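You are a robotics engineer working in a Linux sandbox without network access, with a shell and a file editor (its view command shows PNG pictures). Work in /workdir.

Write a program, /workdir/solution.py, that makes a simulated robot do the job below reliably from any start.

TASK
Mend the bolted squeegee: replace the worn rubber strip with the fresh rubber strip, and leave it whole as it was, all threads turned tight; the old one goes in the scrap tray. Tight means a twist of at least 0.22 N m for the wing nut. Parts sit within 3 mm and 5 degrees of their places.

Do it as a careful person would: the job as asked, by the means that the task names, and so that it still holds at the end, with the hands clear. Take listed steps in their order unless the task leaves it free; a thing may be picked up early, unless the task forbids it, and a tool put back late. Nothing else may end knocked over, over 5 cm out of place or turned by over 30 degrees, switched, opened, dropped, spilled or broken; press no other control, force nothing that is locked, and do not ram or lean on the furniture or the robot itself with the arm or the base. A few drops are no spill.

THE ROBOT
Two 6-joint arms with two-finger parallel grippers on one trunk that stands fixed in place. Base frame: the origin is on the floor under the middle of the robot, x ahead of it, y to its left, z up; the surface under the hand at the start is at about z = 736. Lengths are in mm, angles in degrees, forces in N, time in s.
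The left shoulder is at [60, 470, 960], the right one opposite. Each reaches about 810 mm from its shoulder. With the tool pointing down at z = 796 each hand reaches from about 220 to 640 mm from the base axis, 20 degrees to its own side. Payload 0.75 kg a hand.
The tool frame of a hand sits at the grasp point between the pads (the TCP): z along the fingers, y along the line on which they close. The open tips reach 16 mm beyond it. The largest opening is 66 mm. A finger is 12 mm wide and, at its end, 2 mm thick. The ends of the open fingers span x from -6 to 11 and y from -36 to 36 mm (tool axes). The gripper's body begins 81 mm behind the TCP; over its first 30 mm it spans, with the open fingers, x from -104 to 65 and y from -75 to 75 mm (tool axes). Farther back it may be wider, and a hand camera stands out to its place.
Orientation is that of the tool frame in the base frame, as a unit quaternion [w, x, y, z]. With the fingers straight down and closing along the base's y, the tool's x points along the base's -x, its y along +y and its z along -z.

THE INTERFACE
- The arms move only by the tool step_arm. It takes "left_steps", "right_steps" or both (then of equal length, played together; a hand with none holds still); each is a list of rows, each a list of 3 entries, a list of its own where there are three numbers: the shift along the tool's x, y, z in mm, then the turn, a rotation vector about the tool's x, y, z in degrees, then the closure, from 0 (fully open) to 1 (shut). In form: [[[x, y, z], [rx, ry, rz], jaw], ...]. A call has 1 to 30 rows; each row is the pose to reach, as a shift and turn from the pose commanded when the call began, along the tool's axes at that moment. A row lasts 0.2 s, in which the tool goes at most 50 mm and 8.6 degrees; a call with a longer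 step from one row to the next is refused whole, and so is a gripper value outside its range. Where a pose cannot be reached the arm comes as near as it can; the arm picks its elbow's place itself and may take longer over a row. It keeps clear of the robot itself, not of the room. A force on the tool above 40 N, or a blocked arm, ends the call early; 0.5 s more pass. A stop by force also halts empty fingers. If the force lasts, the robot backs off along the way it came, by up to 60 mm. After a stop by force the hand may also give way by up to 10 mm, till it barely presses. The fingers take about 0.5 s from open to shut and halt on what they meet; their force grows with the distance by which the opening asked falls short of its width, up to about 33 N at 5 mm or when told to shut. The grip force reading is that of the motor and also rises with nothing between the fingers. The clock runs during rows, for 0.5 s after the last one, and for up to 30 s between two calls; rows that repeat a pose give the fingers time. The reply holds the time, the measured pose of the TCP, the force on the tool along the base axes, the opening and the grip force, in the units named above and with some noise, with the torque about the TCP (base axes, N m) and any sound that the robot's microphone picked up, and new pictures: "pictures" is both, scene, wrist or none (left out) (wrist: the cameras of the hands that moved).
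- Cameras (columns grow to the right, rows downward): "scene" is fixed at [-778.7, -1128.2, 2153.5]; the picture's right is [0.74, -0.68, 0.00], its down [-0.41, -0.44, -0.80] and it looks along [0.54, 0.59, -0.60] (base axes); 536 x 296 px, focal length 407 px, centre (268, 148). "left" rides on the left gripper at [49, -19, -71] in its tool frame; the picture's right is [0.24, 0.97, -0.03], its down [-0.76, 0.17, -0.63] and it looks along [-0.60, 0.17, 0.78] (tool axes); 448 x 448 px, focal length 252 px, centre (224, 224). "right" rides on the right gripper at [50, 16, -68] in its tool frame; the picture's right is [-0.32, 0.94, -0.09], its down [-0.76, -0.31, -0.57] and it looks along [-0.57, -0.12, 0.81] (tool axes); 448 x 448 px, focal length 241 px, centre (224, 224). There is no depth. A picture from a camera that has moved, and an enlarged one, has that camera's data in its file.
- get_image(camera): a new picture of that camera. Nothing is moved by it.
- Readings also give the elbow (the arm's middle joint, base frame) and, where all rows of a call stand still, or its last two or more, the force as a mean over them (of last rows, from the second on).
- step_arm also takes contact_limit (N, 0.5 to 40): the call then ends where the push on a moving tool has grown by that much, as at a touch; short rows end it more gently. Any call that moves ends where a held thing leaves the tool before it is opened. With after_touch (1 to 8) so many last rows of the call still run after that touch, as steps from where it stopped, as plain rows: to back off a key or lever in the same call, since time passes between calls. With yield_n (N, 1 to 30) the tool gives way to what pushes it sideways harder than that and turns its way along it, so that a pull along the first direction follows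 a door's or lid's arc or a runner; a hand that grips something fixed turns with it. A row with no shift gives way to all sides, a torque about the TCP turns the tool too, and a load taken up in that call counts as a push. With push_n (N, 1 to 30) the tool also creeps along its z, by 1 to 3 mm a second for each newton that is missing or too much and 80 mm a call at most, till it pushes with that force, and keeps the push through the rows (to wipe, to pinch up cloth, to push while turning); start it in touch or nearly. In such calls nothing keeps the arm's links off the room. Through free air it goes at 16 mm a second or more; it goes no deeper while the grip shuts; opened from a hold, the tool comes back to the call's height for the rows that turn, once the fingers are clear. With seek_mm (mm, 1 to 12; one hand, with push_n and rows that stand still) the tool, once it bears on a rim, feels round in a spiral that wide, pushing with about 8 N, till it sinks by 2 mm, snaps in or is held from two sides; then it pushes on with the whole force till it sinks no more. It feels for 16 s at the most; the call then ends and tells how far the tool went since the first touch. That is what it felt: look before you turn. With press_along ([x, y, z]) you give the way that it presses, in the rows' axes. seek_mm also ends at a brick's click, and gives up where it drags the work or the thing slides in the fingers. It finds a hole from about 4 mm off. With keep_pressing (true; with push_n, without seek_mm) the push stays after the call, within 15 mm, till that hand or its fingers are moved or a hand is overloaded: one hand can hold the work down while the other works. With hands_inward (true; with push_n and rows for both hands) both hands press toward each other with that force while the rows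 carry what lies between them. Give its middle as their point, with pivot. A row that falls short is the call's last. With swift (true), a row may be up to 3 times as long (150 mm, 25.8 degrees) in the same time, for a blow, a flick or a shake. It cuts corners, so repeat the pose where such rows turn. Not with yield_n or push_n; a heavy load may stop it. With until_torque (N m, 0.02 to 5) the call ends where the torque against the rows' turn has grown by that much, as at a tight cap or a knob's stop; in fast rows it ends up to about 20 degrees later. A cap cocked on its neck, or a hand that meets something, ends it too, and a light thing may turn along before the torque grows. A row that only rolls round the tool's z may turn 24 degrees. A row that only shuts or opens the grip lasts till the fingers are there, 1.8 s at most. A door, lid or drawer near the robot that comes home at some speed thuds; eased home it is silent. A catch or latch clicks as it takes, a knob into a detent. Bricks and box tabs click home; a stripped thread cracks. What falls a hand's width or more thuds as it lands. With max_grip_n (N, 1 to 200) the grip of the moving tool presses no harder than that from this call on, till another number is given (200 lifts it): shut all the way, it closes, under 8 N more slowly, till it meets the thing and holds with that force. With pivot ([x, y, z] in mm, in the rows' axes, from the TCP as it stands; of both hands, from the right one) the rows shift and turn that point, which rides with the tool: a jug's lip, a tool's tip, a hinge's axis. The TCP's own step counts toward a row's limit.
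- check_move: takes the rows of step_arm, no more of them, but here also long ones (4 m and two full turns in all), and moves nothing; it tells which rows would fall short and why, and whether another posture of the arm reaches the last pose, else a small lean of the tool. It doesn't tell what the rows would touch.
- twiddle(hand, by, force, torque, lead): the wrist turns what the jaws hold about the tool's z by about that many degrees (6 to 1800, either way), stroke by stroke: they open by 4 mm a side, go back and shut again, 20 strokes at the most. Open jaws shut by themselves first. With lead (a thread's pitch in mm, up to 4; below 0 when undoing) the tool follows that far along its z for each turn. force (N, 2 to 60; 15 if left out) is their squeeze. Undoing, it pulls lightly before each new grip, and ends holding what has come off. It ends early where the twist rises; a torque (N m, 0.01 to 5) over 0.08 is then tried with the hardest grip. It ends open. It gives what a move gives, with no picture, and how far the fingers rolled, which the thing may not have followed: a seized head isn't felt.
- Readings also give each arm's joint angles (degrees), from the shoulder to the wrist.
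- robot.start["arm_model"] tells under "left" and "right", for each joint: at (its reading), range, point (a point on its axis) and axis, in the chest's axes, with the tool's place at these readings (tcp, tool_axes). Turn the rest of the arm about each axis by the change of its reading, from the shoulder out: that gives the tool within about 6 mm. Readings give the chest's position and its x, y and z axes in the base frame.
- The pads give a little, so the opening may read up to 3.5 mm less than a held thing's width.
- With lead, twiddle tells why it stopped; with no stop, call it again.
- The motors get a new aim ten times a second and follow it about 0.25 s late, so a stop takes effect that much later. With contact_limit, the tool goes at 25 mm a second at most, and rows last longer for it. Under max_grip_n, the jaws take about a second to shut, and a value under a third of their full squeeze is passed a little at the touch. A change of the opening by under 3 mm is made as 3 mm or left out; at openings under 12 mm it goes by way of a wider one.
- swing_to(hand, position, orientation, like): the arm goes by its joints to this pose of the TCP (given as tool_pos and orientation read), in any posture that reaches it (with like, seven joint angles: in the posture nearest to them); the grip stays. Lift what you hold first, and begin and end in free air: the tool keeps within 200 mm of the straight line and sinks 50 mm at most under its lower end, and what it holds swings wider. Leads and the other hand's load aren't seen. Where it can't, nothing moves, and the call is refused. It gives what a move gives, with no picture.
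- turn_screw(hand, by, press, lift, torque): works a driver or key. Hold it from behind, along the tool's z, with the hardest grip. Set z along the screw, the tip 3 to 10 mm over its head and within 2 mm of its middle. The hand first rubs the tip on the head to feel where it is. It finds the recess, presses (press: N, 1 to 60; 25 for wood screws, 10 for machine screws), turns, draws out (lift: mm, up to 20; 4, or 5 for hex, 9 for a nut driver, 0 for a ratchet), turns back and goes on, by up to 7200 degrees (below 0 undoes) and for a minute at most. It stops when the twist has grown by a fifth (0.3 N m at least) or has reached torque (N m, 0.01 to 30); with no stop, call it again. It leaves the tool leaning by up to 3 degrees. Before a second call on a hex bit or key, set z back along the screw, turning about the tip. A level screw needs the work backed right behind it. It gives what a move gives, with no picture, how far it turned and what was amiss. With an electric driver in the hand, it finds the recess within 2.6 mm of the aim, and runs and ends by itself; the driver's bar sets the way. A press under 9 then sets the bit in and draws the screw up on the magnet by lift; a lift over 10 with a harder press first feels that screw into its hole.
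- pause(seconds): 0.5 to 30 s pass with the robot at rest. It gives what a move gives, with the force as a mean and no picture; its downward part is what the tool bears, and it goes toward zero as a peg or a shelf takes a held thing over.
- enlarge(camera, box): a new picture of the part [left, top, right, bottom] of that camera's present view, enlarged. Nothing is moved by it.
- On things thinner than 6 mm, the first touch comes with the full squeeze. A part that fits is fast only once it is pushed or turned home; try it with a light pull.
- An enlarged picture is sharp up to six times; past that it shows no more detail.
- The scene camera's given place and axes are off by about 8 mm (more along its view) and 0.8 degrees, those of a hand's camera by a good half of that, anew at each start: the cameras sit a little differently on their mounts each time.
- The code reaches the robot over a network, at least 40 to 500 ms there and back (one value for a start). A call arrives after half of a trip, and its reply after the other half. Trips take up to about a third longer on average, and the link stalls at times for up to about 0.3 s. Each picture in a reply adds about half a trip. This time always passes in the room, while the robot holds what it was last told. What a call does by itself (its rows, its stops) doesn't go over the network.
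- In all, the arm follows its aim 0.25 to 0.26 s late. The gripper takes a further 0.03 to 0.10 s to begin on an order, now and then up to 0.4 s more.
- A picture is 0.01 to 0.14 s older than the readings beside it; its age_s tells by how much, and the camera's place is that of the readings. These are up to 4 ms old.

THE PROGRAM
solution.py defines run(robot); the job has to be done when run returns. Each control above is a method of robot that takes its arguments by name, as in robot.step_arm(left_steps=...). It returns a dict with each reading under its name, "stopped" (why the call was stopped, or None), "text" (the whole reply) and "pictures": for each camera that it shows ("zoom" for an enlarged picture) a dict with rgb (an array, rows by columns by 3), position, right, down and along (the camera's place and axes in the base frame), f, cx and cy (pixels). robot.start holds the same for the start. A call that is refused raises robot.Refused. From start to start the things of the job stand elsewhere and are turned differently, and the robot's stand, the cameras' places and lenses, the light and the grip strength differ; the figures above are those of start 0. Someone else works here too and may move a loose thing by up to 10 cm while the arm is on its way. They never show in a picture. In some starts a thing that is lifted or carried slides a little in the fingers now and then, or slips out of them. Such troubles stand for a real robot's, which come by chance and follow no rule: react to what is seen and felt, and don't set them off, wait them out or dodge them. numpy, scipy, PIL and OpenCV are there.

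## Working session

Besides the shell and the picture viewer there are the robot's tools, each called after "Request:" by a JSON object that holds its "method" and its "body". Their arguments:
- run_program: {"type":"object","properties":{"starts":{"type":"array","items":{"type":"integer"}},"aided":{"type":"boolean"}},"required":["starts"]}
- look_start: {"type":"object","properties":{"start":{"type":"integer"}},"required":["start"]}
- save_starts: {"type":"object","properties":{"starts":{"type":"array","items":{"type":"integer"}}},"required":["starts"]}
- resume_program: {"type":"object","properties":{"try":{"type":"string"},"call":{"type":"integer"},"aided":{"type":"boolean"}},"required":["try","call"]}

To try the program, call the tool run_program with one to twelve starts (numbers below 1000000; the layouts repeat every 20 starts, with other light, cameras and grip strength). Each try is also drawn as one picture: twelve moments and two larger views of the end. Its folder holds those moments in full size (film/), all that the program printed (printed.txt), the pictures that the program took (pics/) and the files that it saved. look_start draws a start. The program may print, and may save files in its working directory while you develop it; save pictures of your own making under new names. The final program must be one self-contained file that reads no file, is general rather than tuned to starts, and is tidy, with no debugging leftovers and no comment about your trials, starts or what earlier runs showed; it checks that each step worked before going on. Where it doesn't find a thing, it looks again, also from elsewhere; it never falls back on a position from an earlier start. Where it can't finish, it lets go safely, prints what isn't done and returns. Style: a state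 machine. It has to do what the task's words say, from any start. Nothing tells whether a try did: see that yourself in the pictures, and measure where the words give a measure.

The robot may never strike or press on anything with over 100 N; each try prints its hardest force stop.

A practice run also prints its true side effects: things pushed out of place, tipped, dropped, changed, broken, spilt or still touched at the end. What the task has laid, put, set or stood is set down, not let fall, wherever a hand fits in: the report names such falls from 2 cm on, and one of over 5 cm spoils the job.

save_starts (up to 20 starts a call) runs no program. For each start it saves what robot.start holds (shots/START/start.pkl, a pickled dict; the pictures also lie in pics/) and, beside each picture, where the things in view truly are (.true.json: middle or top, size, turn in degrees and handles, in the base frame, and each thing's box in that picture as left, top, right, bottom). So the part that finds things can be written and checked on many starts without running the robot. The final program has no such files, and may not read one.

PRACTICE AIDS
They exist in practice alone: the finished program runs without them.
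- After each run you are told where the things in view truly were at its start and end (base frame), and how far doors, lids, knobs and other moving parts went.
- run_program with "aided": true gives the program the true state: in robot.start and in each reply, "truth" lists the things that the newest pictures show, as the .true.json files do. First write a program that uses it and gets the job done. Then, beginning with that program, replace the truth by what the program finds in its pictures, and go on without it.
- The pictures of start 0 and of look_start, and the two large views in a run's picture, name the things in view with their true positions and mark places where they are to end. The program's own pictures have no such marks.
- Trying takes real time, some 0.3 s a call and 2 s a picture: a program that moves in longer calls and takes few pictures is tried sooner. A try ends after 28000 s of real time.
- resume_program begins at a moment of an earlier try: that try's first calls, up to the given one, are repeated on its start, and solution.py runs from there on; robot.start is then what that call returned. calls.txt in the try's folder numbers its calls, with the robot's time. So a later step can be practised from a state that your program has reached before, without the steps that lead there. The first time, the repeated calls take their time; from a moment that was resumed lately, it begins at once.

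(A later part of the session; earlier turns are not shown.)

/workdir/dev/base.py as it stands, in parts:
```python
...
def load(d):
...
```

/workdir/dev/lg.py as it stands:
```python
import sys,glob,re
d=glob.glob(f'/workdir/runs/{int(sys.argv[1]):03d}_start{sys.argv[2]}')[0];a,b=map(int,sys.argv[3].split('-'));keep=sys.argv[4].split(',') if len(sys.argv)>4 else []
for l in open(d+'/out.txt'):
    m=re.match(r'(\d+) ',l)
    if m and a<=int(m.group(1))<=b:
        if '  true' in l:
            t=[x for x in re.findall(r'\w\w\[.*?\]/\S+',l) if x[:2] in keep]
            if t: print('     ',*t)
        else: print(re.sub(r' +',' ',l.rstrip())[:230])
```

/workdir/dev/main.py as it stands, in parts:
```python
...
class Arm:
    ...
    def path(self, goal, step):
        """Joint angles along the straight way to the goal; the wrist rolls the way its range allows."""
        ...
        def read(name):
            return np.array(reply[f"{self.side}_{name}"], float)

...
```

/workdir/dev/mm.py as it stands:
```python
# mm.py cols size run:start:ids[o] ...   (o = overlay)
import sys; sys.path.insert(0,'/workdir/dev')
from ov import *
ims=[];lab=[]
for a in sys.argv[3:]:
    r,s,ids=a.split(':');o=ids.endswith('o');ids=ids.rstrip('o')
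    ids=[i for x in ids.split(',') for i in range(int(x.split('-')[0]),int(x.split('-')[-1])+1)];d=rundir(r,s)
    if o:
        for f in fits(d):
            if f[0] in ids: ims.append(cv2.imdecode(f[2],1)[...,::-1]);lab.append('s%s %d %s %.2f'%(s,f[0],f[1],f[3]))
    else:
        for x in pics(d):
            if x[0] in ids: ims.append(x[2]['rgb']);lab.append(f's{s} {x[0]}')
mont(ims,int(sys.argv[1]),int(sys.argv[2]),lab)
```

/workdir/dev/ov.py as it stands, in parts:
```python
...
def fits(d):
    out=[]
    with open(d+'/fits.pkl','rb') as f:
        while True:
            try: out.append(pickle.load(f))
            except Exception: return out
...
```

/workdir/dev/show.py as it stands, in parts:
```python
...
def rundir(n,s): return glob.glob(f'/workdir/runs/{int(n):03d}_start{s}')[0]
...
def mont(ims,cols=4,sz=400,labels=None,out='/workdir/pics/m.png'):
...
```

```bash
cd /workdir && cat src/1_shapes.py
```

```text
"""Mend the bolted squeegee: swap the worn rubber strip for the fresh one.

The left hand undoes the wing nuts, lays them and the clamp bar on the parts
board, and passes the worn strip to the right hand, which lays it in the scrap
tray. The left hand then fits the fresh strip, the bar and the nuts.

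Things are found by fitting their outlines to the hand cameras' pictures.
Lengths are in mm, angles in degrees; poses are 4 x 4 matrices.
"""
from contextlib import suppress
from itertools import product

import cv2
import numpy as np
from numpy.linalg import inv, norm
from scipy.ndimage import gaussian_filter1d
from scipy.optimize import least_squares
from scipy.spatial import ConvexHull
from scipy.spatial.transform import Rotation


class Setback(Exception):
    """A step did not work out as its check demands."""


# ---------------------------------------------------------------- geometry

def rot(vector):
    return Rotation.from_rotvec(vector, degrees=True).as_matrix()


def rotvec(pose):
    return Rotation.from_matrix(pose[:3, :3]).as_rotvec(degrees=True)


def frame(place=(0, 0, 0), turn=(0, 0, 0)):
    pose = np.eye(4)
    pose[:3, :3], pose[:3, 3] = rot(turn), place
    return pose


def up(height):
    return frame((0, 0, height))


def spin(angle):
    return frame(turn=(0, 0, angle))


def apply(pose, points):
    return np.asarray(points, float) @ pose[:3, :3].T + pose[:3, 3]


def unit(vectors):
    return vectors / np.maximum(norm(vectors, axis=-1, keepdims=True), 1e-12)


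def wrap(angle, period=360):
    return (angle + period / 2) % period - period / 2


def heading(pose):
    return np.degrees(np.arctan2(pose[1, 0], pose[0, 0]))


def tilt(pose):
    return np.degrees(np.arccos(np.clip(pose[2, 2], -1, 1)))


def level(pose):
    return frame(pose[:3, 3], (0, 0, heading(pose)))


def error(pose, goal):
    """Shift and turn from pose to goal, along the base axes."""
    return np.r_[goal[:3, 3] - pose[:3, 3], rotvec(goal @ inv(pose))]


def over(pose, place, yaw=0, pitch=0):
    """Pose of a tool that points down at a place in the given frame."""
    return pose @ frame(place, (0, 0, yaw)) @ frame(turn=(0, 180 + pitch, 0))


def steepened(tool, pivot, lean):
    """The tool's pose, turned about a point till it leans no more than this from straight down."""
    excess = max(180 - tilt(tool) - lean, 0)
    return frame(pivot, unit(np.cross(tool[:3, 2], (0, 0, -1))) * excess) @ frame(-pivot) @ tool


# ------------------------------------------------------------------ shapes

TABLE, BOARD, REST, WOOD, WORN, FRESH, STEEL, BRASS, RED, FINGER, HOLE, BLIND, STUD = range(13)
COLOURS = [(215, 195, 160), (140, 120, 95), (200, 160, 110), (160, 108, 62), (235, 140, 45), (60, 160, 100),
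           (195, 195, 198), (185, 140, 45), (170, 40, 35), (35, 35, 35), (30, 30, 30), (0, 0, 0), (130, 130, 130)]


class Solid:
    """A convex body of one stuff. The outline of a traced one is sought in pictures."""

    def __init__(self, points, stuff, traced=True):
        self.points, self.stuff, self.traced = np.asarray(points, float), stuff, traced
        self.middle = self.points.mean(0)
        self.radius = norm(self.points - self.middle, axis=1).max()
        hull = ConvexHull(self.points)
        planes = hull.equations
        self.planes = planes[np.unique(planes.round(4) + 0., axis=0, return_index=True)[1]]
        bent = (planes[:, None, :3] * planes[hull.neighbors, :3]).sum(2) < .99999
        face, corner = np.nonzero(bent & (hull.neighbors > np.arange(len(planes))[:, None]))
        self.ends = self.points[hull.simplices[face[:, None], (corner[:, None] + [1, 2]) % 3]]
        self.sides = planes[np.c_[face, hull.neighbors[face, corner]]]

    def outline(self, eye, spacing):
        """Points along the outline as seen from the eye, and its outward normals there."""
        facing = self.sides @ np.r_[eye, 1] > 0
        ends = self.ends[facing[:, 0] != facing[:, 1]]
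        if not len(ends):
            return np.zeros((0, 3)), np.zeros((0, 3))
        span = norm(unit(ends[:, 0] - eye) - unit(ends[:, 1] - eye), axis=1) / spacing
        total = np.r_[0, np.cumsum(span)]
        at = np.linspace(0, total[-1], max(int(total[-1]), 14), endpoint=False) + .01
        edge = np.clip(np.searchsorted(total, at) - 1, 0, len(span) - 1)
        along = ends[edge, 1] - ends[edge, 0]
        points = ends[edge, 0] + along * ((at - total[edge]) / span[edge])[:, None]
        normals = unit(np.cross(points - eye, along))
        return points, normals * np.sign(((points - self.middle) * normals).sum(1))[:, None]

    def hit(self, eye, rays):
        """Distance along each ray to the solid; infinite where it misses."""
        to = self.middle - eye
        close = to @ to - (rays @ to) ** 2 < self.radius ** 2
        depth = np.full(len(rays), np.inf)
        if close.any():
            rate = rays[close] @ self.planes[:, :3].T + 1e-12
            at = -(self.planes @ np.r_[eye, 1]) / rate
            enter, leave = np.where(rate < 0, at, -np.inf).max(1), np.where(rate > 0, at, np.inf).min(1)
            depth[close] = np.where((enter < leave) & (enter > 0), enter, np.inf)
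        return depth


def block(xs, ys, zs, stuff, rounding=0., traced=True):
    ball = unit(np.array([p for p in product(range(3), repeat=3) if max(p) == 2], float)) if rounding else np.ones((1, 3))
    corners = zip(product(xs, ys, zs), product((-1, 1), repeat=3))
    return Solid(np.vstack([corner + rounding * (ball - 1) * signs for corner, signs in corners]), stuff, traced)


def lathe(y, rings, stuff, traced=True):
    angles = np.linspace(0, 2 * np.pi, 24, endpoint=False)
    return Solid([(r * np.cos(a), y + r * np.sin(a), z) for r, z in rings for a in angles], stuff, traced)


def disc(y, z, radius, stuff):
    return lathe(y, [(radius, z - .03), (radius, z + .03)], stuff)


def moved(solids, pose=np.eye(4), scale=1.):
    return [Solid(apply(pose, solid.points * scale), solid.stuff, solid.traced) for solid in solids]


# Sizes before scaling. Each part's origin is the middle of its (middle) hole on its underside;
# the squeegee's is on the table under the middle stud, with x toward its grip.
STUDS = (0, 70, -70)                       # the middle nut goes on first: it keeps the bar on all three
STRIP_SEAT, BAR_SEAT, NUT_SEAT, STUD_TOP = 12, 21, 29, 40
BOARD_TOP, REST_TOP, TRAY_FLOOR, TRAY_TOP = 10.5, 19.5, 4, 29
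SHORT = .97                                # scale under which a strip counts as short
BENDS = 33, 20                             # how far from its middle a short and a long strip bend
FLAT, RESTING, HANGING = 0., 3.5, 8.       # how far the ends droop
WING_SPAN, HUB_WIDTH, PITCH = 34.1, 14.2, 1.


def stud_shape(y=0.):
    return lathe(y, [(3, STRIP_SEAT), (3, STUD_TOP - 1), (2, STUD_TOP)], STUD)


def handle_shape():
    return [block((-16, 76), (-100, 100), (0, 12), WOOD, 2), block((44.5, 76), (-100, 100), (4, 30), WOOD, 5.5),
            *map(stud_shape, STUDS)]


def strip_shape(stuff, bend, droops):
    solids = [block((-36, 12), (-bend - 1, bend + 1), (0, 9), stuff), disc(0, 9, 3.7, HOLE)]
    for side, droop in zip((-1, 1), droops):
        hinge = frame((0, bend * side, 4.5))
        end = [block((-36, 12), ((bend - 1) * side, 100 * side), (0, 9), stuff), disc(70 * side, 9, 3.7, HOLE)]
        solids += moved(end, hinge @ frame(turn=(-droop * side, 0, 0)) @ inv(hinge))
    return solids


def bar_shape():
    """The bar's sides mirror the room, so only its top is traced."""
    return [block((-12, 12), (-100, 100), (7.95, 8), STEEL)] + [disc(y, 8, 3.7, HOLE) for y in STUDS]


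def nut_shape():
    wing = ((5.2, 11.6), (11.4, 20.5), (WING_SPAN / 2, 19.5), (16.5, 10.9), (7, 1.2))
    return [lathe(0, [(HUB_WIDTH / 2, 0), (HUB_WIDTH / 2, 12)], BRASS), disc(0, 12, 3.36, HOLE), disc(0, 0, 3.36, HOLE)] + \
        [Solid([(x, side * y, z) for y, z in wing for x in (-1.95, 1.95)], BRASS) for side in (-1, 1)]


def nut_room():
    """The room that a nut may take up, whichever way its wings stand."""
    return [lathe(0, [(8, -1), (18, 10), (18, 23)], BLIND, False)]


def board_shape():
    rests = [block(xs, (y - 4.3, y + 4.3), (BOARD_TOP, REST_TOP), REST) for xs in ((-50, -11), (88, 141)) for y in (-35.5, 35.5)]
    return [block((-155, 155), (-120, 120), (0, BOARD_TOP), BOARD)] + rests


def tray_shape(height, length=241.):
    posts = [lathe(y * (length / 2 - 6), [(5.5, 0), (6, 1), (6, height - 1), (5, height)], RED).points + (42 * x, 0, 0)
             for x, y in product((-1, 1), repeat=2)]
    return [Solid(np.vstack(posts), RED)]


def finger_shape(gap, stuff=BLIND):
    blade = ((16, (-.35, 9.6), (-.5, 1.1)), (-30, (-16.85, 18.5), (4.1, 21.8)))
    root = ((-28, (-18, 23), (2, 26)), (-65, (-32, 27), (3, 40)))
    return [Solid([(x, side * (gap / 2 + y), z) for z, xs, ys in cuts for x in xs for y in ys], kind, kind != BLIND)
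            for side in (-1, 1) for cuts, kind in ((blade, stuff), (root, BLIND))]
```

```bash
cd /workdir && cat dev/ov.py && cat > dev/ws.py <<'E'
import sys,glob,re,pickle
import numpy as np
sys.path.insert(0,'/workdir/dev')
from ov import fits
from main import *
np.set_printoptions(precision=0,suppress=True,linewidth=200)
key=sys.argv[1]
for r in sys.argv[2:]:
  for d in sorted(glob.glob(f'/workdir/runs/{r}_*')):
    try: L=open(d+'/out.txt').read().split('\n')
    except Exception: continue
    sc=[l.split(']')[1].split()[0] for l in L if l.startswith('CAL')]
    st=[(int(l.split()[0]),l) for l in L if '=== STATE' in l]+[(9999,'')]*2
    F=None
    for (n,l),(m,_) in zip(st,st[1:]):
        if key in l:
            F=F or fits(d)
            A=[f for f in F if n<f[0]<=m and f[1]=='squeegee']
            if not A: continue
            A=list({f[0]:f for f in A}.values())
            e=inv(A[0][4])@A[1][5] if len(A)>1 else inv(A[0][4])@A[0][5]
            print(d[-12:],sc[:1],'eye',e[:3,3],'look y %.1f'%e[1,2],' '.join('%.2f'%f[3] for f in A))
E
python3 dev/ws.py "pick worn" 05[2-9] 061
```

```text
import sys; sys.path.insert(0,'/workdir/dev')
from show import *
def fits(d):
    out=[]
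    with open(d+'/fits.pkl','rb') as f:
        while True:
            try: out.append(pickle.load(f))
            except Exception: return out
if __name__=='__main__':
    ids=[]
    for a in sys.argv[5:]: ids+=list(range(int(a.split('-')[0]),int(a.split('-')[-1])+1))
    F=[f for f in fits(rundir(sys.argv[1],sys.argv[2])) if f[0] in ids]
    mont([cv2.imdecode(f[2],1)[...,::-1] for f in F],int(sys.argv[3]),int(sys.argv[4]),['%d %s %.2f'%(f[0],f[1],f[3]) for f in F])
055_start111 ['0.948'] eye [-28.  73.  97.] look y -0.6 0.87 0.86 0.84 0.86 0.84 0.86 0.84 0.86 0.86 0.80
055_start115 ['0.947'] eye [-20.  73.  95.] look y -0.5 0.89 0.87 0.86 0.83 0.88 0.91 0.91 0.90 0.88 0.88
055_start117 ['1.038'] eye [-29.  49.  92.] look y -0.6 0.89 0.86 0.67 0.76 0.81 0.83 0.83 0.84 0.84 0.84 0.82
055_start119 ['1.074'] eye [-29.  43. 102.] look y -0.6 0.90 0.86 0.88 0.83 0.84 0.81 0.83 0.84 0.84 0.83 0.83
056_start103 ['0.943'] eye [-21.  78. 100.] look y -0.6 0.88 0.90 0.82 0.84 0.88 0.88 0.87 0.88 0.88 0.89
056_start111 ['0.951'] eye [-30.  74.  98.] look y -0.6 0.86 0.87 0.83 0.86 0.86 0.86 0.86 0.86 0.86 0.80
056_start113 ['1.041'] eye [-29.  53.  99.] look y -0.5 0.89 0.88 0.79 0.80 0.85 0.85 0.85 0.86 0.86 0.86 0.79
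056_start114 ['0.939'] eye [-21.  77.  90.] look y -0.5 0.88 0.81 0.80 0.84 0.90 0.90 0.90 0.88 0.89 0.90
056_start117 ['1.038'] eye [-28.  49.  93.] look y -0.6 0.89 0.83 0.66 0.75 0.76 0.82 0.76 0.74 0.82 0.82 0.86
056_start120 ['1.017'] eye [-28.  44.  93.] look y -0.5 0.89 0.86 0.66 0.75 0.80 0.83 0.85 0.85 0.85 0.86 0.85
056_start121 ['1.05'] eye [-35.  46.  95.] look y -0.5 0.90 0.90 0.79 0.79 0.83 0.45 0.63 0.47 0.53 0.61 0.50
056_start121 ['1.05'] eye [-34.  46.  95.] look y -0.5 0.90 0.89 0.75 0.77 0.66 0.53 0.58 0.47 0.53 0.74 0.55 0.53
056_start121 ['1.05'] eye [-31.  45.  97.] look y -0.5 0.82 0.82 0.77 0.80 0.82 0.53 0.55 0.50 0.63 0.55 0.55 0.63 0.55 0.83
056_start122 ['1.014'] eye [-20.  48. 100.] look y -0.5 0.89 0.86 0.73 0.76 0.79 0.80 0.85 0.85 0.86 0.86 0.80
056_start124 ['0.946'] eye [-25.  79.  95.] look y -0.6 0.88 0.85 0.81 0.84 0.86 0.86 0.87 0.83 0.84 0.87
056_start126 ['0.931'] eye [  7. -15. 102.] look y 0.6 0.83 0.79 0.77 0.71 0.55 0.58 0.58 0.58 0.61 0.66 0.63 0.83
056_start127 ['1.045'] eye [-23.  44.  91.] look y -0.7 0.78 0.76 0.78 0.79 0.80 0.71 0.71 0.71 0.76 0.76 0.76
056_start128 ['0.947'] eye [-28.  71. 106.] look y -0.6 0.86 0.84 0.86 0.84 0.79 0.74 0.79 0.84 0.80 0.84
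058_start111 ['0.947'] eye [-29.  73.  96.] look y -0.6 0.89 0.89 0.79 0.85 0.83 0.84 0.84 0.86 0.82 0.82
058_start122 ['1.016'] eye [-19.  47. 100.] look y -0.5 0.89 0.92 0.77 0.70 0.82 0.79 0.85 0.85 0.86 0.86 0.85
058_start129 ['0.986'] eye [-32.  46.  95.] look y -0.6 0.85 0.84 0.67 0.73 0.83 0.79 0.84 0.84 0.79 0.82 0.84
058_start130 ['1.033'] eye [-25.  47.  95.] look y -0.6 0.88 0.84 0.84 0.83 0.80 0.79 0.80 0.79 0.83 0.83 0.87
058_start131 ['0.949'] eye [-30.  79. 103.] look y -0.5 0.88 0.83 0.84 0.87 0.86 0.84 0.89 0.89 0.87 0.78
058_start132 ['1.043'] eye [-20.  42.  90.] look y -0.6 0.86 0.83 0.77 0.68 0.79 0.71 0.74 0.76 0.76 0.79 0.86
058_start133 ['1.041'] eye [-24.  38.  89.] look y -0.5 0.87 0.88 0.86 0.77 0.82 0.66 0.61 0.66 0.68 0.74 0.84
058_start135 ['0.947'] eye [-28.  79. 101.] look y -0.5 0.92 0.87 0.81 0.83 0.85 0.85 0.88 0.89 0.85 0.88
058_start136 ['0.914'] eye [-28.  42.  85.] look y -0.5 0.91 0.89 0.80 0.74 0.82 0.79 0.74 0.79 0.76 0.79 0.78
058_start138 ['1.009'] eye [-19.  53. 102.] look y -0.6 0.92 0.89 0.82 0.81 0.84 0.85 0.86 0.85 0.87 0.87 0.74
058_start139 ['1.071'] eye [-23.  44.  90.] look y -0.6 0.89 0.84 0.84 0.85 0.83 0.79 0.76 0.76 0.82 0.84 0.82
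058_start145 ['0.984'] eye [-32.  44.  93.] look y -0.5 0.90 0.82 0.72 0.82 0.83 0.82 0.82 0.84 0.84 0.84 0.83
061_start206 ['0.933'] eye [  7. -13.  91.] look y 0.6 0.84 0.82 0.47 0.58 0.21 0.38 0.63 0.37
061_start206 ['0.933'] eye [  7. -13.  90.] look y 0.6 0.86 0.84 0.53 0.42 0.47 0.47
061_start214 ['0.936'] eye [-24.  79.  98.] look y -0.6 0.92 0.86 0.81 0.81 0.86 0.80 0.83 0.85 0.86 0.89
061_start226 ['0.929'] eye [ -1. -16.  92.] look y 0.6 0.86 0.87 0.55 0.61 0.58 0.58 0.55 0.50 0.53
```

```bash
cd /workdir && grep -n "STATE\|SETBACK" runs/056_start121/out.txt | head -30; python3 - <<'E'
import pickle
s=pickle.load(open('/workdir/shots/0/start.pkl','rb'));print(s['arm_model']['left']['range'])
E
python3 dev/ws.py "pick clamp" 05[6-9] 061; python3 dev/ws.py "fit_on fresh" 05[6-9] 061;python3 dev/ws.py "fit_on clamp" 05[6-9] 061
```

```text
1:2 === STATE survey None
38:25 === STATE survey_tray None
67:46 === STATE unscrew wing nut
248:205 === STATE park wing nut
263:216 === STATE unscrew wing nut
430:363 === STATE park wing nut
445:374 === STATE unscrew wing nut
655:566 === STATE park wing nut
670:577 === STATE pick clamp bar
690:593 === STATE park clamp bar
705:604 === STATE pick worn strip
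760:643 !!! SETBACK pick the worn strip binds on the studs
762:643 === STATE recover worn strip
775:654 === STATE pick worn strip
836:694 !!! SETBACK pick the worn strip binds on the studs
838:694 === STATE recover worn strip
851:705 === STATE pick worn strip
922:748 === STATE hand_over worn strip
945:769 === STATE scrap worn strip
958:779 === STATE pick fresh strip
973:789 === STATE fit_on fresh strip
1006:811 === STATE press_home fresh strip
1022:825 === STATE pick clamp bar
1037:837 === STATE fit_on clamp bar
1063:859 === STATE press_home clamp bar
1079:873 === STATE pick wing nut
1086:878 !!! SETBACK pick the wing nut is not where it was
1088:878 === STATE recover wing nut
1100:888 === STATE pick wing nut
1114:903 === STATE fit_on wing nut
[[-175.0, 175.0], [-104.0, 70.0], [0.0, 0.0], [2.0, 178.0], [-175.0, 175.0], [-105.0, 126.0], [-175.0, 175.0]]
056_start103 ['0.943'] eye [ -9.  49. 108.] look y -0.6 0.94 0.92 0.88 0.81
056_start111 ['0.951'] eye [-19.  46. 105.] look y -0.6 0.93 0.89 0.88 0.83
056_start113 ['1.041'] eye [-16.  54. 109.] look y -0.5 0.93 0.93 0.89 0.79
056_start114 ['0.939'] eye [-9. 48. 99.] look y -0.5 0.94 0.92 0.90 0.81
056_start117 ['1.038'] eye [-15.  49. 102.] look y -0.6 0.92 0.90 0.88 0.77
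056_start120 ['1.017'] eye [-15.  43. 102.] look y -0.5 0.95 0.95 0.88 0.79
056_start121 ['1.05'] eye [-21.  45. 105.] look y -0.5 0.95 0.95 0.86 0.85
056_start122 ['1.014'] eye [ -7.  47. 110.] look y -0.5 0.95 0.94 0.89 0.74
056_start124 ['0.946'] eye [-14.  50. 104.] look y -0.6 0.95 0.94 0.89 0.83
056_start126 ['0.931'] eye [ 18. -44. 111.] look y 0.6 0.76 0.79 0.80 0.80
056_start127 ['1.045'] eye [-11.  45. 101.] look y -0.6 0.94 0.92 0.87 0.75
056_start128 ['0.947'] eye [-17.  42. 114.] look y -0.6 0.94 0.92 0.86 0.73
058_start111 ['0.947'] eye [-19.  46. 104.] look y -0.6 0.91 0.90 0.88 0.76
058_start122 ['1.016'] eye [ -7.  47. 109.] look y -0.5 0.95 0.95 0.89 0.78
058_start129 ['0.986'] eye [-21.  48. 102.] look y -0.6 0.92 0.94 0.91 0.75
058_start130 ['1.033'] eye [-15.  50. 104.] look y -0.6 0.93 0.90 0.88 0.75
058_start131 ['0.949'] eye [-19.  49. 111.] look y -0.5 0.91 0.89 0.90 0.74
058_start132 ['1.043'] eye [-7. 42. 99.] look y -0.6 0.93 0.93 0.87 0.59
058_start133 ['1.041'] eye [-12.  37.  99.] look y -0.5 0.95 0.91 0.83 0.73
058_start135 ['0.947'] eye [-16.  48. 109.] look y -0.5 0.95 0.95 0.90 0.80
058_start136 ['0.914'] eye [-15.  42.  94.] look y -0.5 0.94 0.94 0.88 0.86
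058_start138 ['1.009'] eye [ -5.  52. 111.] look y -0.6 0.94 0.95 0.88 0.81
058_start139 ['1.071'] eye [-10.  42. 100.] look y -0.6 0.92 0.95 0.83 0.75
058_start145 ['0.984'] eye [-20.  44. 102.] look y -0.5 0.96 0.88 0.88 0.80
061_start206 ['0.933'] eye [ 23. -41. 100.] look y 0.6 0.76 0.81 0.59 0.75
061_start214 ['0.936'] eye [-14.  51. 106.] look y -0.6 0.95 0.93 0.89 0.82
061_start226 ['0.929'] eye [ 11. -45. 101.] look y 0.6 0.89 0.86 0.86
061_start226 ['0.929'] eye [  9. -44. 101.] look y 0.6 0.82 0.86 0.85 0.73
056_start103 ['0.943'] eye [-19.  48. 135.] look y -0.6 0.88 0.85 0.86 0.87
056_start111 ['0.951'] eye [-30.  44. 132.] look y -0.6 0.76 0.76 0.79 0.84
056_start113 ['1.041'] eye [-28.  53. 137.] look y -0.5 0.88 0.86 0.85 0.84 0.72 0.63 0.82 0.72 0.66 0.76 0.71
056_start114 ['0.939'] eye [-21.  49. 123.] look y -0.5 0.91 0.88 0.88 0.79
056_start117 ['1.038'] eye [-28.  49. 131.] look y -0.6 0.81 0.79 0.76 0.79
056_start120 ['1.017'] eye [-25.  43. 132.] look y -0.5 0.85 0.85 0.84 0.81
056_start121 ['1.05'] eye [-32.  45. 133.] look y -0.5 0.79 0.58 0.53 0.72
056_start122 ['1.014'] eye [-18.  47. 136.] look y -0.5 0.81 0.85 0.85 0.74
056_start124 ['0.946'] eye [-26.  49. 129.] look y -0.6 0.84 0.85 0.85 0.82
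056_start126 ['0.931'] eye [-29.  44. 137.] look y -0.6 0.81 0.74 0.74 0.82
056_start127 ['1.045'] eye [-23.  45. 128.] look y -0.7 0.74 0.71 0.68 0.71
056_start128 ['0.947'] eye [-29.  41. 142.] look y -0.6 0.71 0.82 0.82 0.87
058_start111 ['0.947'] eye [-28.  44. 133.] look y -0.6 0.77 0.76 0.79 0.80
058_start122 ['1.016'] eye [-19.  47. 137.] look y -0.5 0.78 0.85 0.85 0.80
058_start129 ['0.986'] eye [-32.  46. 129.] look y -0.6 0.83 0.85 0.84 0.85
058_start130 ['1.033'] eye [-25.  48. 133.] look y -0.6 0.87 0.80 0.80 0.75
058_start131 ['0.949'] eye [-30.  48. 138.] look y -0.5 0.78 0.84 0.82 0.80
058_start132 ['1.043'] eye [-17.  41. 126.] look y -0.6 0.85 0.74 0.71 0.80
058_start133 ['1.041'] eye [-24.  37. 127.] look y -0.6 0.82 0.71 0.68 0.74
058_start135 ['0.947'] eye [-27.  49. 135.] look y -0.5 0.84 0.88 0.86 0.90
058_start136 ['0.914'] eye [-26.  41. 123.] look y -0.5 0.85 0.74 0.68 0.79
058_start138 ['1.009'] eye [-18.  51. 140.] look y -0.6 0.84 0.86 0.86 0.85
058_start139 ['1.071'] eye [-48. -43. 138.] look y 0.6 0.48 0.68 0.61 0.42 0.63 0.34 0.37 0.34 0.29
058_start145 ['0.984'] eye [-32.  43. 129.] look y -0.5 0.82 0.84 0.79 0.80
061_start214 ['0.936'] eye [-25.  49. 132.] look y -0.6 0.82 0.85 0.85 0.83
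056_start103 ['0.943'] eye [ -8.  50. 134.] look y -0.6 0.87 0.92 0.91 0.86
056_start111 ['0.951'] eye [-19.  45. 132.] look y -0.6 0.76 0.92 0.92 0.92 0.92 0.79
056_start111 ['0.951'] eye [-19.  45. 131.] look y -0.6 0.78 0.92 0.92 0.92 0.92 0.79
056_start111 ['0.951'] eye [-18.  44. 132.] look y -0.6 0.78 0.92 0.92 0.87
056_start113 ['1.041'] eye [-16.  54. 135.] look y -0.5 0.86 0.94 0.92 0.89
056_start114 ['0.939'] eye [-10.  47. 125.] look y -0.5 0.88 0.92 0.93 0.93
056_start117 ['1.038'] eye [-16.  49. 130.] look y -0.6 0.83 0.93 0.93 0.90
056_start120 ['1.017'] eye [-15.  44. 130.] look y -0.5 0.86 0.93 0.91 0.87
056_start121 ['1.05'] eye [-22.  45. 134.] look y -0.5 0.89 0.92 0.92 0.90
056_start122 ['1.014'] eye [ -8.  48. 136.] look y -0.5 0.82 0.87 0.87 0.90
056_start124 ['0.946'] eye [-14.  51. 128.] look y -0.6 0.89 0.92 0.92 0.91
056_start126 ['0.931'] eye [ 17. -44. 136.] look y 0.6 0.86 0.93 0.72 0.76
056_start127 ['1.045'] eye [-10.  44. 129.] look y -0.6 0.87 0.90 0.87 0.81
056_start128 ['0.947'] eye [-15.  43. 139.] look y -0.6 0.86 0.91 0.91 0.89
058_start111 ['0.947'] eye [-19.  44. 131.] look y -0.6 0.78 0.92 0.92 0.92 0.92 0.80
058_start111 ['0.947'] eye [-17.  45. 131.] look y -0.6 0.79 0.92 0.92 0.83
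058_start122 ['1.016'] eye [ -7.  46. 138.] look y -0.5 0.87 0.92 0.92 0.92
058_start129 ['0.986'] eye [-21.  48. 129.] look y -0.6 0.78 0.93 0.93 0.92
058_start130 ['1.033'] eye [-13.  48. 132.] look y -0.6 0.86 0.90 0.90 0.88
058_start131 ['0.949'] eye [-22.  48. 140.] look y -0.5 0.82 0.94 0.93 0.88
058_start132 ['1.043'] eye [ -8.  41. 125.] look y -0.6 0.88 0.92 0.92 0.91
058_start133 ['1.041'] eye [-12.  37. 130.] look y -0.6 0.85 0.92 0.90 0.91
058_start135 ['0.947'] eye [-16.  49. 134.] look y -0.5 0.81 0.88 0.91 0.88
058_start136 ['0.914'] eye [-15.  41. 122.] look y -0.5 0.90 0.91 0.93 0.92
058_start138 ['1.009'] eye [ -5.  52. 139.] look y -0.6 0.84 0.93 0.93 0.92
058_start139 ['1.071'] eye [-10.  45. 128.] look y -0.6 0.85 0.91 0.90 0.90
058_start145 ['0.984'] eye [-20.  45. 129.] look y -0.6 0.82 0.93 0.92 0.92
061_start214 ['0.936'] eye [-15.  50. 133.] look y -0.6 0.76 0.92 0.92 0.92 0.92 0.65
061_start214 ['0.936'] eye [-15.  53. 132.] look y -0.6 0.77 0.92 0.92 0.89
```

```bash
cd /workdir && python3 dev/lg.py 56 121 604-643 bo | grep -v "move\|settle" | cut -c1-150; python3 dev/lg.py 58 139 1-2000 | grep "STATE\|SETBACK" | sed -n 10,25p
```

```text
      bo[422, 40, 751]/-127/0
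604 SEE clamp bar 0.95 [473.8 332.4 743.9] h -3.6 d [ 0.3 -0.4 -0.6 0.1 0. 0.1]
604 === STATE pick worn strip
      bo[422, 40, 751]/-127/0
608 SEE squeegee 0.90 [398.3 62.1 723.6] h -36.2 d [-0.2 0.7 0. 0.1 0. 0.1]
      bo[422, 40, 751]/-127/0
611 SEE squeegee 0.90 [398.1 61.6 723.7] h -36.2 d [-0.2 -0.5 0.1 0.1 -0.1 0.1]
616 l grip 0 50.2
      bo[421, 41, 751]/-126/0
619 SEE squeegee 0.79 [397. 62. 723.7] h -35.5 d [-1.1 0.4 -0.1 0. 0. 0.7]
619 droop [6, 6]
      bo[422, 38, 751]/-127/0
621 SEE squeegee 0.79 [398.3 61. 723.8] h -37.0 d [ 1.3 -1. 0.2 0. 0.1 -1.4]
621 droop [6, 6]
      bo[420, 41, 751]/-125/0
623 SEE squeegee 0.83 [396.6 62.2 723.3] h -35.4 d [-1.6 1.2 -0.5 0. 0. 1.5]
623 droop [6, 6]
      bo[421, 39, 751]/-128/0
626 SEE squeegee 0.45 FAIL [396.1 61.8 723.7] h -36.6 d [-0.5 -0.4 0.3 -0. -0. -1.2]
626 SEE squeegee 0.45 FAIL [396.1 61.8 723.7] h -36.6 d [-0.5 -0.4 0.3 -0. -0. -1.2]
      bo[422, 40, 751]/-126/0
630 SEE squeegee 0.63 FAIL [397.2 61.4 723.7] h -34.8 d [ 0.6 -0.8 0.3 -0. 0. 0.6]
630 SEE squeegee 0.63 [397.2 61.4 723.7] h -34.8 d [ 0.6 -0.8 0.3 -0. 0. 0.6]
630 droop [6, 6]
      bo[419, 42, 751]/-127/0
632 SEE squeegee 0.47 FAIL [395.4 62.4 722.8] h -37.3 d [-1.8 1. -0.9 0.1 0. -2.5]
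632 SEE squeegee 0.47 FAIL [395.4 62.4 722.8] h -37.3 d [-1.8 1. -0.9 0.1 0. -2.5]
      bo[420, 41, 751]/-127/0
636 SEE squeegee 0.53 FAIL [396.8 61.8 723.2] h -36.7 d [-0.5 0.4 -0.5 0. -0. -1.9]
636 SEE squeegee 0.53 FAIL [396.8 61.8 723.2] h -36.7 d [-0.5 0.4 -0.5 0. -0. -1.9]
      bo[421, 39, 751]/-127/0
639 SEE squeegee 0.61 FAIL [397.2 61.1 723.8] h -36.5 d [ 0. -0.3 0.1 0. -0. -1.7]
639 SEE squeegee 0.61 [397.2 61.1 723.8] h -36.5 d [ 0. -0.3 0.1 0. -0. -1.7]
639 droop [6, 6]
      bo[420, 42, 751]/-126/0
641 SEE squeegee 0.50 FAIL [396.2 61.9 722.8] h -35.7 d [-1. 0.8 -1. 0. 0.1 0.8]
641 SEE squeegee 0.50 FAIL [396.2 61.9 722.8] h -35.7 d [-1. 0.8 -1. 0. 0.1 0.8]
643 !!! SETBACK pick the worn strip binds on the studs
643 === STATE recover worn strip
594 === STATE park clamp bar
606 === STATE pick worn strip
639 === STATE hand_over worn strip
659 === STATE scrap worn strip
668 === STATE pick fresh strip
679 === STATE fit_on fresh strip
717 !!! SETBACK fit_on the fresh strip binds on the studs
717 === STATE recover fresh strip
727 === STATE press_home fresh strip
741 === STATE pick clamp bar
752 === STATE fit_on clamp bar
788 === STATE press_home clamp bar
802 === STATE pick wing nut
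816 === STATE fit_on wing nut
841 === STATE screw_on wing nut
943 === STATE tighten wing nut
```

```bash
cd /workdir && python3 dev/lg.py 58 139 668-727 fr | grep -v "settle" | cut -c1-170; python3 dev/mm.py 3 450 56:121:623,632,641o 58:139:679-717o; python3 -c "
import cv2;print(cv2.imread('/workdir/pics/m.png').shape)"
```

```text
668 r move [ 300. -422.8 986.7] err [-0.8 -0.6 1.8 0.1 0.3 0.2] q5 10
668 === STATE pick fresh strip
669 l move [346.5 561.8 836.7] err [-0.2 -1.6 1. -0.1 -0.2 0.2] q5 66
670 l move [346.5 561.8 806.3] err [ 0.5 -0. 1.8 0.2 -0.2 -0. ] q5 66
      fr[345, 548, 764]/-99/0
671 SEE fresh strip 0.96 [357.9 555.4 756.8] h -7.3 d [-0.8 -0.3 -0.3 -0.2 0. 0.1]
672 l move [345.7 561.5 796. ] err [ 0.5 0. 1.6 0.2 -0.2 0. ] q5 66
673 l move [345.7 561.5 776. ] err [ 1.7 0.5 1.5 0.2 -0. -0.1] q5 66
      fr[345, 548, 764]/-99/0
674 SEE fresh strip 0.94 [357.9 555.4 757.3] h -7.3 d [-0. 0. 0.5 -0.3 0.1 -0. ]
676 l grip 0 51.1
677 l move [345.3 561.6 800.7] err [-0.1 0.2 1. 0.1 -0.1 -0.2] q5 66
      fr[344, 548, 784]/-98/1
678 SEE fresh strip 0.93 [357.5 555.3 781. ] h -7.0 d [-0.5 0.1 -0.2 -0.2 0.5 0.1] loc [ 4.6 -12.6 18.7]
      fr[344, 548, 784]/-98/1
679 SEE fresh strip 0.93 [357.5 555.3 781. ] h -7.0 d [-0. 0. -0. 0. 0.1 -0. ] loc [ 4.6 -12.6 18.7]
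679 === STATE fit_on fresh strip
680 l move [345.4 561.5 836.7] err [ 0.4 0.2 -0.6 -0.1 -0.1 -0. ] q5 66
681 l move [333.6 323.9 836.7] err [ 1.6 -1.3 0.5 -0.1 -0.3 -0.2] q5 94
682 l move [333.6 323.9 817.7] err [ 1.5 -1.1 1.2 -0.2 -0.1 -0.1] q5 95
      fr[324, 313, 799]/-117/4
683 SEE fresh strip 0.94 [341.4 315.8 797.2] h -25.8 d [-0.3 0.3 -0.7 1. 2.2 0.2] loc [ 4.5 -12.1 19.5]
      fr[324, 313, 799]/-117/4
684 SEE squeegee 0.26 FAIL [375.1 297.5 737.4] h -26.0 d [-0.5 -0.9 -0.9 -0.1 0. 0.1]
684 SEE squeegee 0.48 FAIL [381.3 293.7 737.4] h -26.9 d [-2.4 -0.8 -0.9 -0.1 0. -0.8]
685 SEE squeegee 0.68 FAIL [375.3 297.5 736.9] h -25.9 d [-0.3 -0.9 -1.4 -0.1 0. 0.2]
685 SEE squeegee 0.68 [375.3 297.5 736.9] h -25.9 d [-0.3 -0.9 -1.4 -0.1 0. 0.2]
686 l move [365.3 307.2 808.5] err [ 0. 0.6 1.4 -0. -0.1 0.1] q5 95
      fr[358, 294, 790]/-117/1
687 SEE fresh strip 0.92 [375.3 297. 788.2] h -26.1 d [ 0. 0.1 -0.2 0.2 0.8 -0.1] loc [ 4.4 -12.1 19.7]
687 SEE squeegee 0.61 FAIL [374.7 297.2 736.4] h -25.7 d [-0.6 -0.4 -0.5 -0. 0. 0.2]
687 SEE squeegee 0.61 [374.7 297.2 736.4] h -25.7 d [-0.6 -0.4 -0.5 -0. 0. 0.2]
      fr[357, 294, 786]/-117/1
693 SEE fresh strip 0.82 [374.4 297.5 784.5] h -25.3 d [-0.2 -0.1 1.1 2. -0.9 0.1] loc [ 4.5 -12.1 18.6]
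693 SEE squeegee 0.42 FAIL [375.3 296.8 736.7] h -25.4 d [ 0.6 -0.4 0.2 -0. -0. 0.4]
693 SEE squeegee 0.42 FAIL [375.3 296.8 736.7] h -25.4 d [ 0.6 -0.4 0.2 -0. -0. 0.4]
698 dip [ 1.9 -0.9 4.7 -0.5 -1.1 -0.5]
699 l move [364.8 307.5 788.6] err [ 1.6 -0.2 1.9 -0. -0.3 -0. ] q5 91
      fr[356, 295, 772]/-117/1
700 droop [6, 6]
700 SEE fresh strip 0.74 [378.5 308.1 768. ] h -25.9 d [ 0.2 -0.1 -0.8 -1.3 1.6 -0.2] loc [ -7.5 -12.3 19.4]
700 SEE squeegee 0.63 FAIL [374. 297.9 736.5] h -25.2 d [-0.7 0.7 0. -0.1 0. 0.5]
700 SEE squeegee 0.63 [374. 297.9 736.5] h -25.2 d [-0.7 0.7 0. -0.1 0. 0.5]
702 l move [363.1 307.7 792.7] err [ 0. 0.2 -0.5 -0. -0.1 0.8] q5 90
      fr[356, 294, 779]/-118/1
703 SEE squeegee 0.34 FAIL [373.8 297.3 735.8] h -26.9 d [-0.2 -0.5 -0.6 -0. 0.1 -1.7]
703 SEE squeegee 0.34 FAIL [373.8 297.3 735.8] h -26.9 d [-0.2 -0.5 -0.6 -0. 0.1 -1.7]
704 l move [363.1 307.7 786.7] err [ 1.4 -0.4 1.7 0.1 -0. -0.4] q5 91
706 l move [363.1 307.7 792.7] err [-1. 0.2 -0.8 0. 0.1 -0.3] q5 91
      fr[357, 294, 779]/-117/1
707 SEE squeegee 0.37 FAIL [374.1 297.4 736.3] h -25.3 d [ 0.1 -0.5 -0.1 -0. 0. -0.2]
707 SEE squeegee 0.37 FAIL [374.1 297.4 736.3] h -25.3 d [ 0.1 -0.5 -0.1 -0. 0. -0.2]
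708 l move [363.1 307.7 786.7] err [ 1.3 -0.5 2. -0.1 -0.3 -0.2] q5 91
710 l move [363.1 307.7 792.7] err [-1.2 0.7 -0.5 0.1 0.3 0.6] q5 90
      fr[357, 294, 778]/-118/1
711 SEE squeegee 0.34 FAIL [374.3 296.8 736.2] h -26.6 d [ 0.3 -1.1 -0.2 -0.1 0.1 -1.4]
711 SEE squeegee 0.34 FAIL [374.3 296.8 736.2] h -26.6 d [ 0.3 -1.1 -0.2 -0.1 0.1 -1.4]
712 l move [363.1 307.7 786.7] err [ 0.2 0. 1.1 -0.1 -0.1 -0.4] q5 92
714 l move [363.1 307.7 792.7] err [ 0.4 0.2 -0.2 0. 0.1 0.6] q5 90
      fr[355, 294, 778]/-118/1
715 SEE squeegee 0.29 FAIL [373.8 297.1 736.1] h -26.2 d [-0.2 -0.8 -0.4 -0.1 0.1 -1.1]
715 SEE squeegee 0.29 FAIL [373.8 297.1 736.1] h -26.2 d [-0.2 -0.8 -0.4 -0.1 0.1 -1.1]
716 l move [363.1 307.7 786.7] err [-0.4 0.6 1. 0.2 0. -0.4] q5 91
717 l move [363.1 307.7 786.7] err [-0.2 0.2 0.1 0.1 0.2 0.4] q5 91
717 !!! SETBACK fit_on the fresh strip binds on the studs
717 === STATE recover fresh strip
719 r grip 59 58.1
720 r move [ 300. -422.8 986.7] err [ 0.8 0.2 1.2 0. -0.3 -0.1] q5 10
722 l grip 59 58.9
723 l move [363.7 308.1 836.7] err [ 0.4 -0.3 -0.9 0. 0.3 -0. ] q5 92
724 l move [374. 297.9 976.7] err [ 0.3 -0.5 1.1 0. -0.2 -0.1] q5 25
      fr[356, 294, 758]/-117/0
725 SEE squeegee 0.87 [374. 298.8 735.2] h -26.0 d [-2.8 -1.9 -1.5 -0.4 -0.7 4. ]
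725 SEE squeegee 0.87 [374.1 298.8 735.2] h -26.0 d [ 0. -0. -0. 0. -0.1 0. ]
726 l move [373.9 298.9 823.1] err [ 0.2 -1.1 0.7 0.1 -0.2 0.2] q5 29
      fr[356, 294, 758]/-117/0
727 SEE squeegee 0.89 [373.4 297.6 736.7] h -26.0 d [-0.7 -1.2 1.5 0.2 0.2 0. ]
727 === STATE press_home fresh strip
(4500, 1350, 3)
```

```bash
cd /workdir && cat > dev/m1.py <<'E'
# m1.py cols size run:start:ids  (last squeegee overlay per id)
import sys; sys.path.insert(0,'/workdir/dev')
from ov import *
ims=[];lab=[]
for a in sys.argv[3:]:
    r,s,ids=a.split(':');ids=list(map(int,ids.split(',')))
    for f in {f[0]:f for f in fits(rundir(r,s)) if f[0] in ids and f[1]=='squeegee'}.values():
        ims.append(cv2.imdecode(f[2],1)[...,::-1]);lab.append('s%s %d %s %.2f'%(s,f[0],f[1],f[3]))
mont(ims,int(sys.argv[1]),int(sys.argv[2]),lab)
E
python3 dev/m1.py 3 450 56:121:623,632,641 58:139:684,693,707
```

```text
(no output)
```

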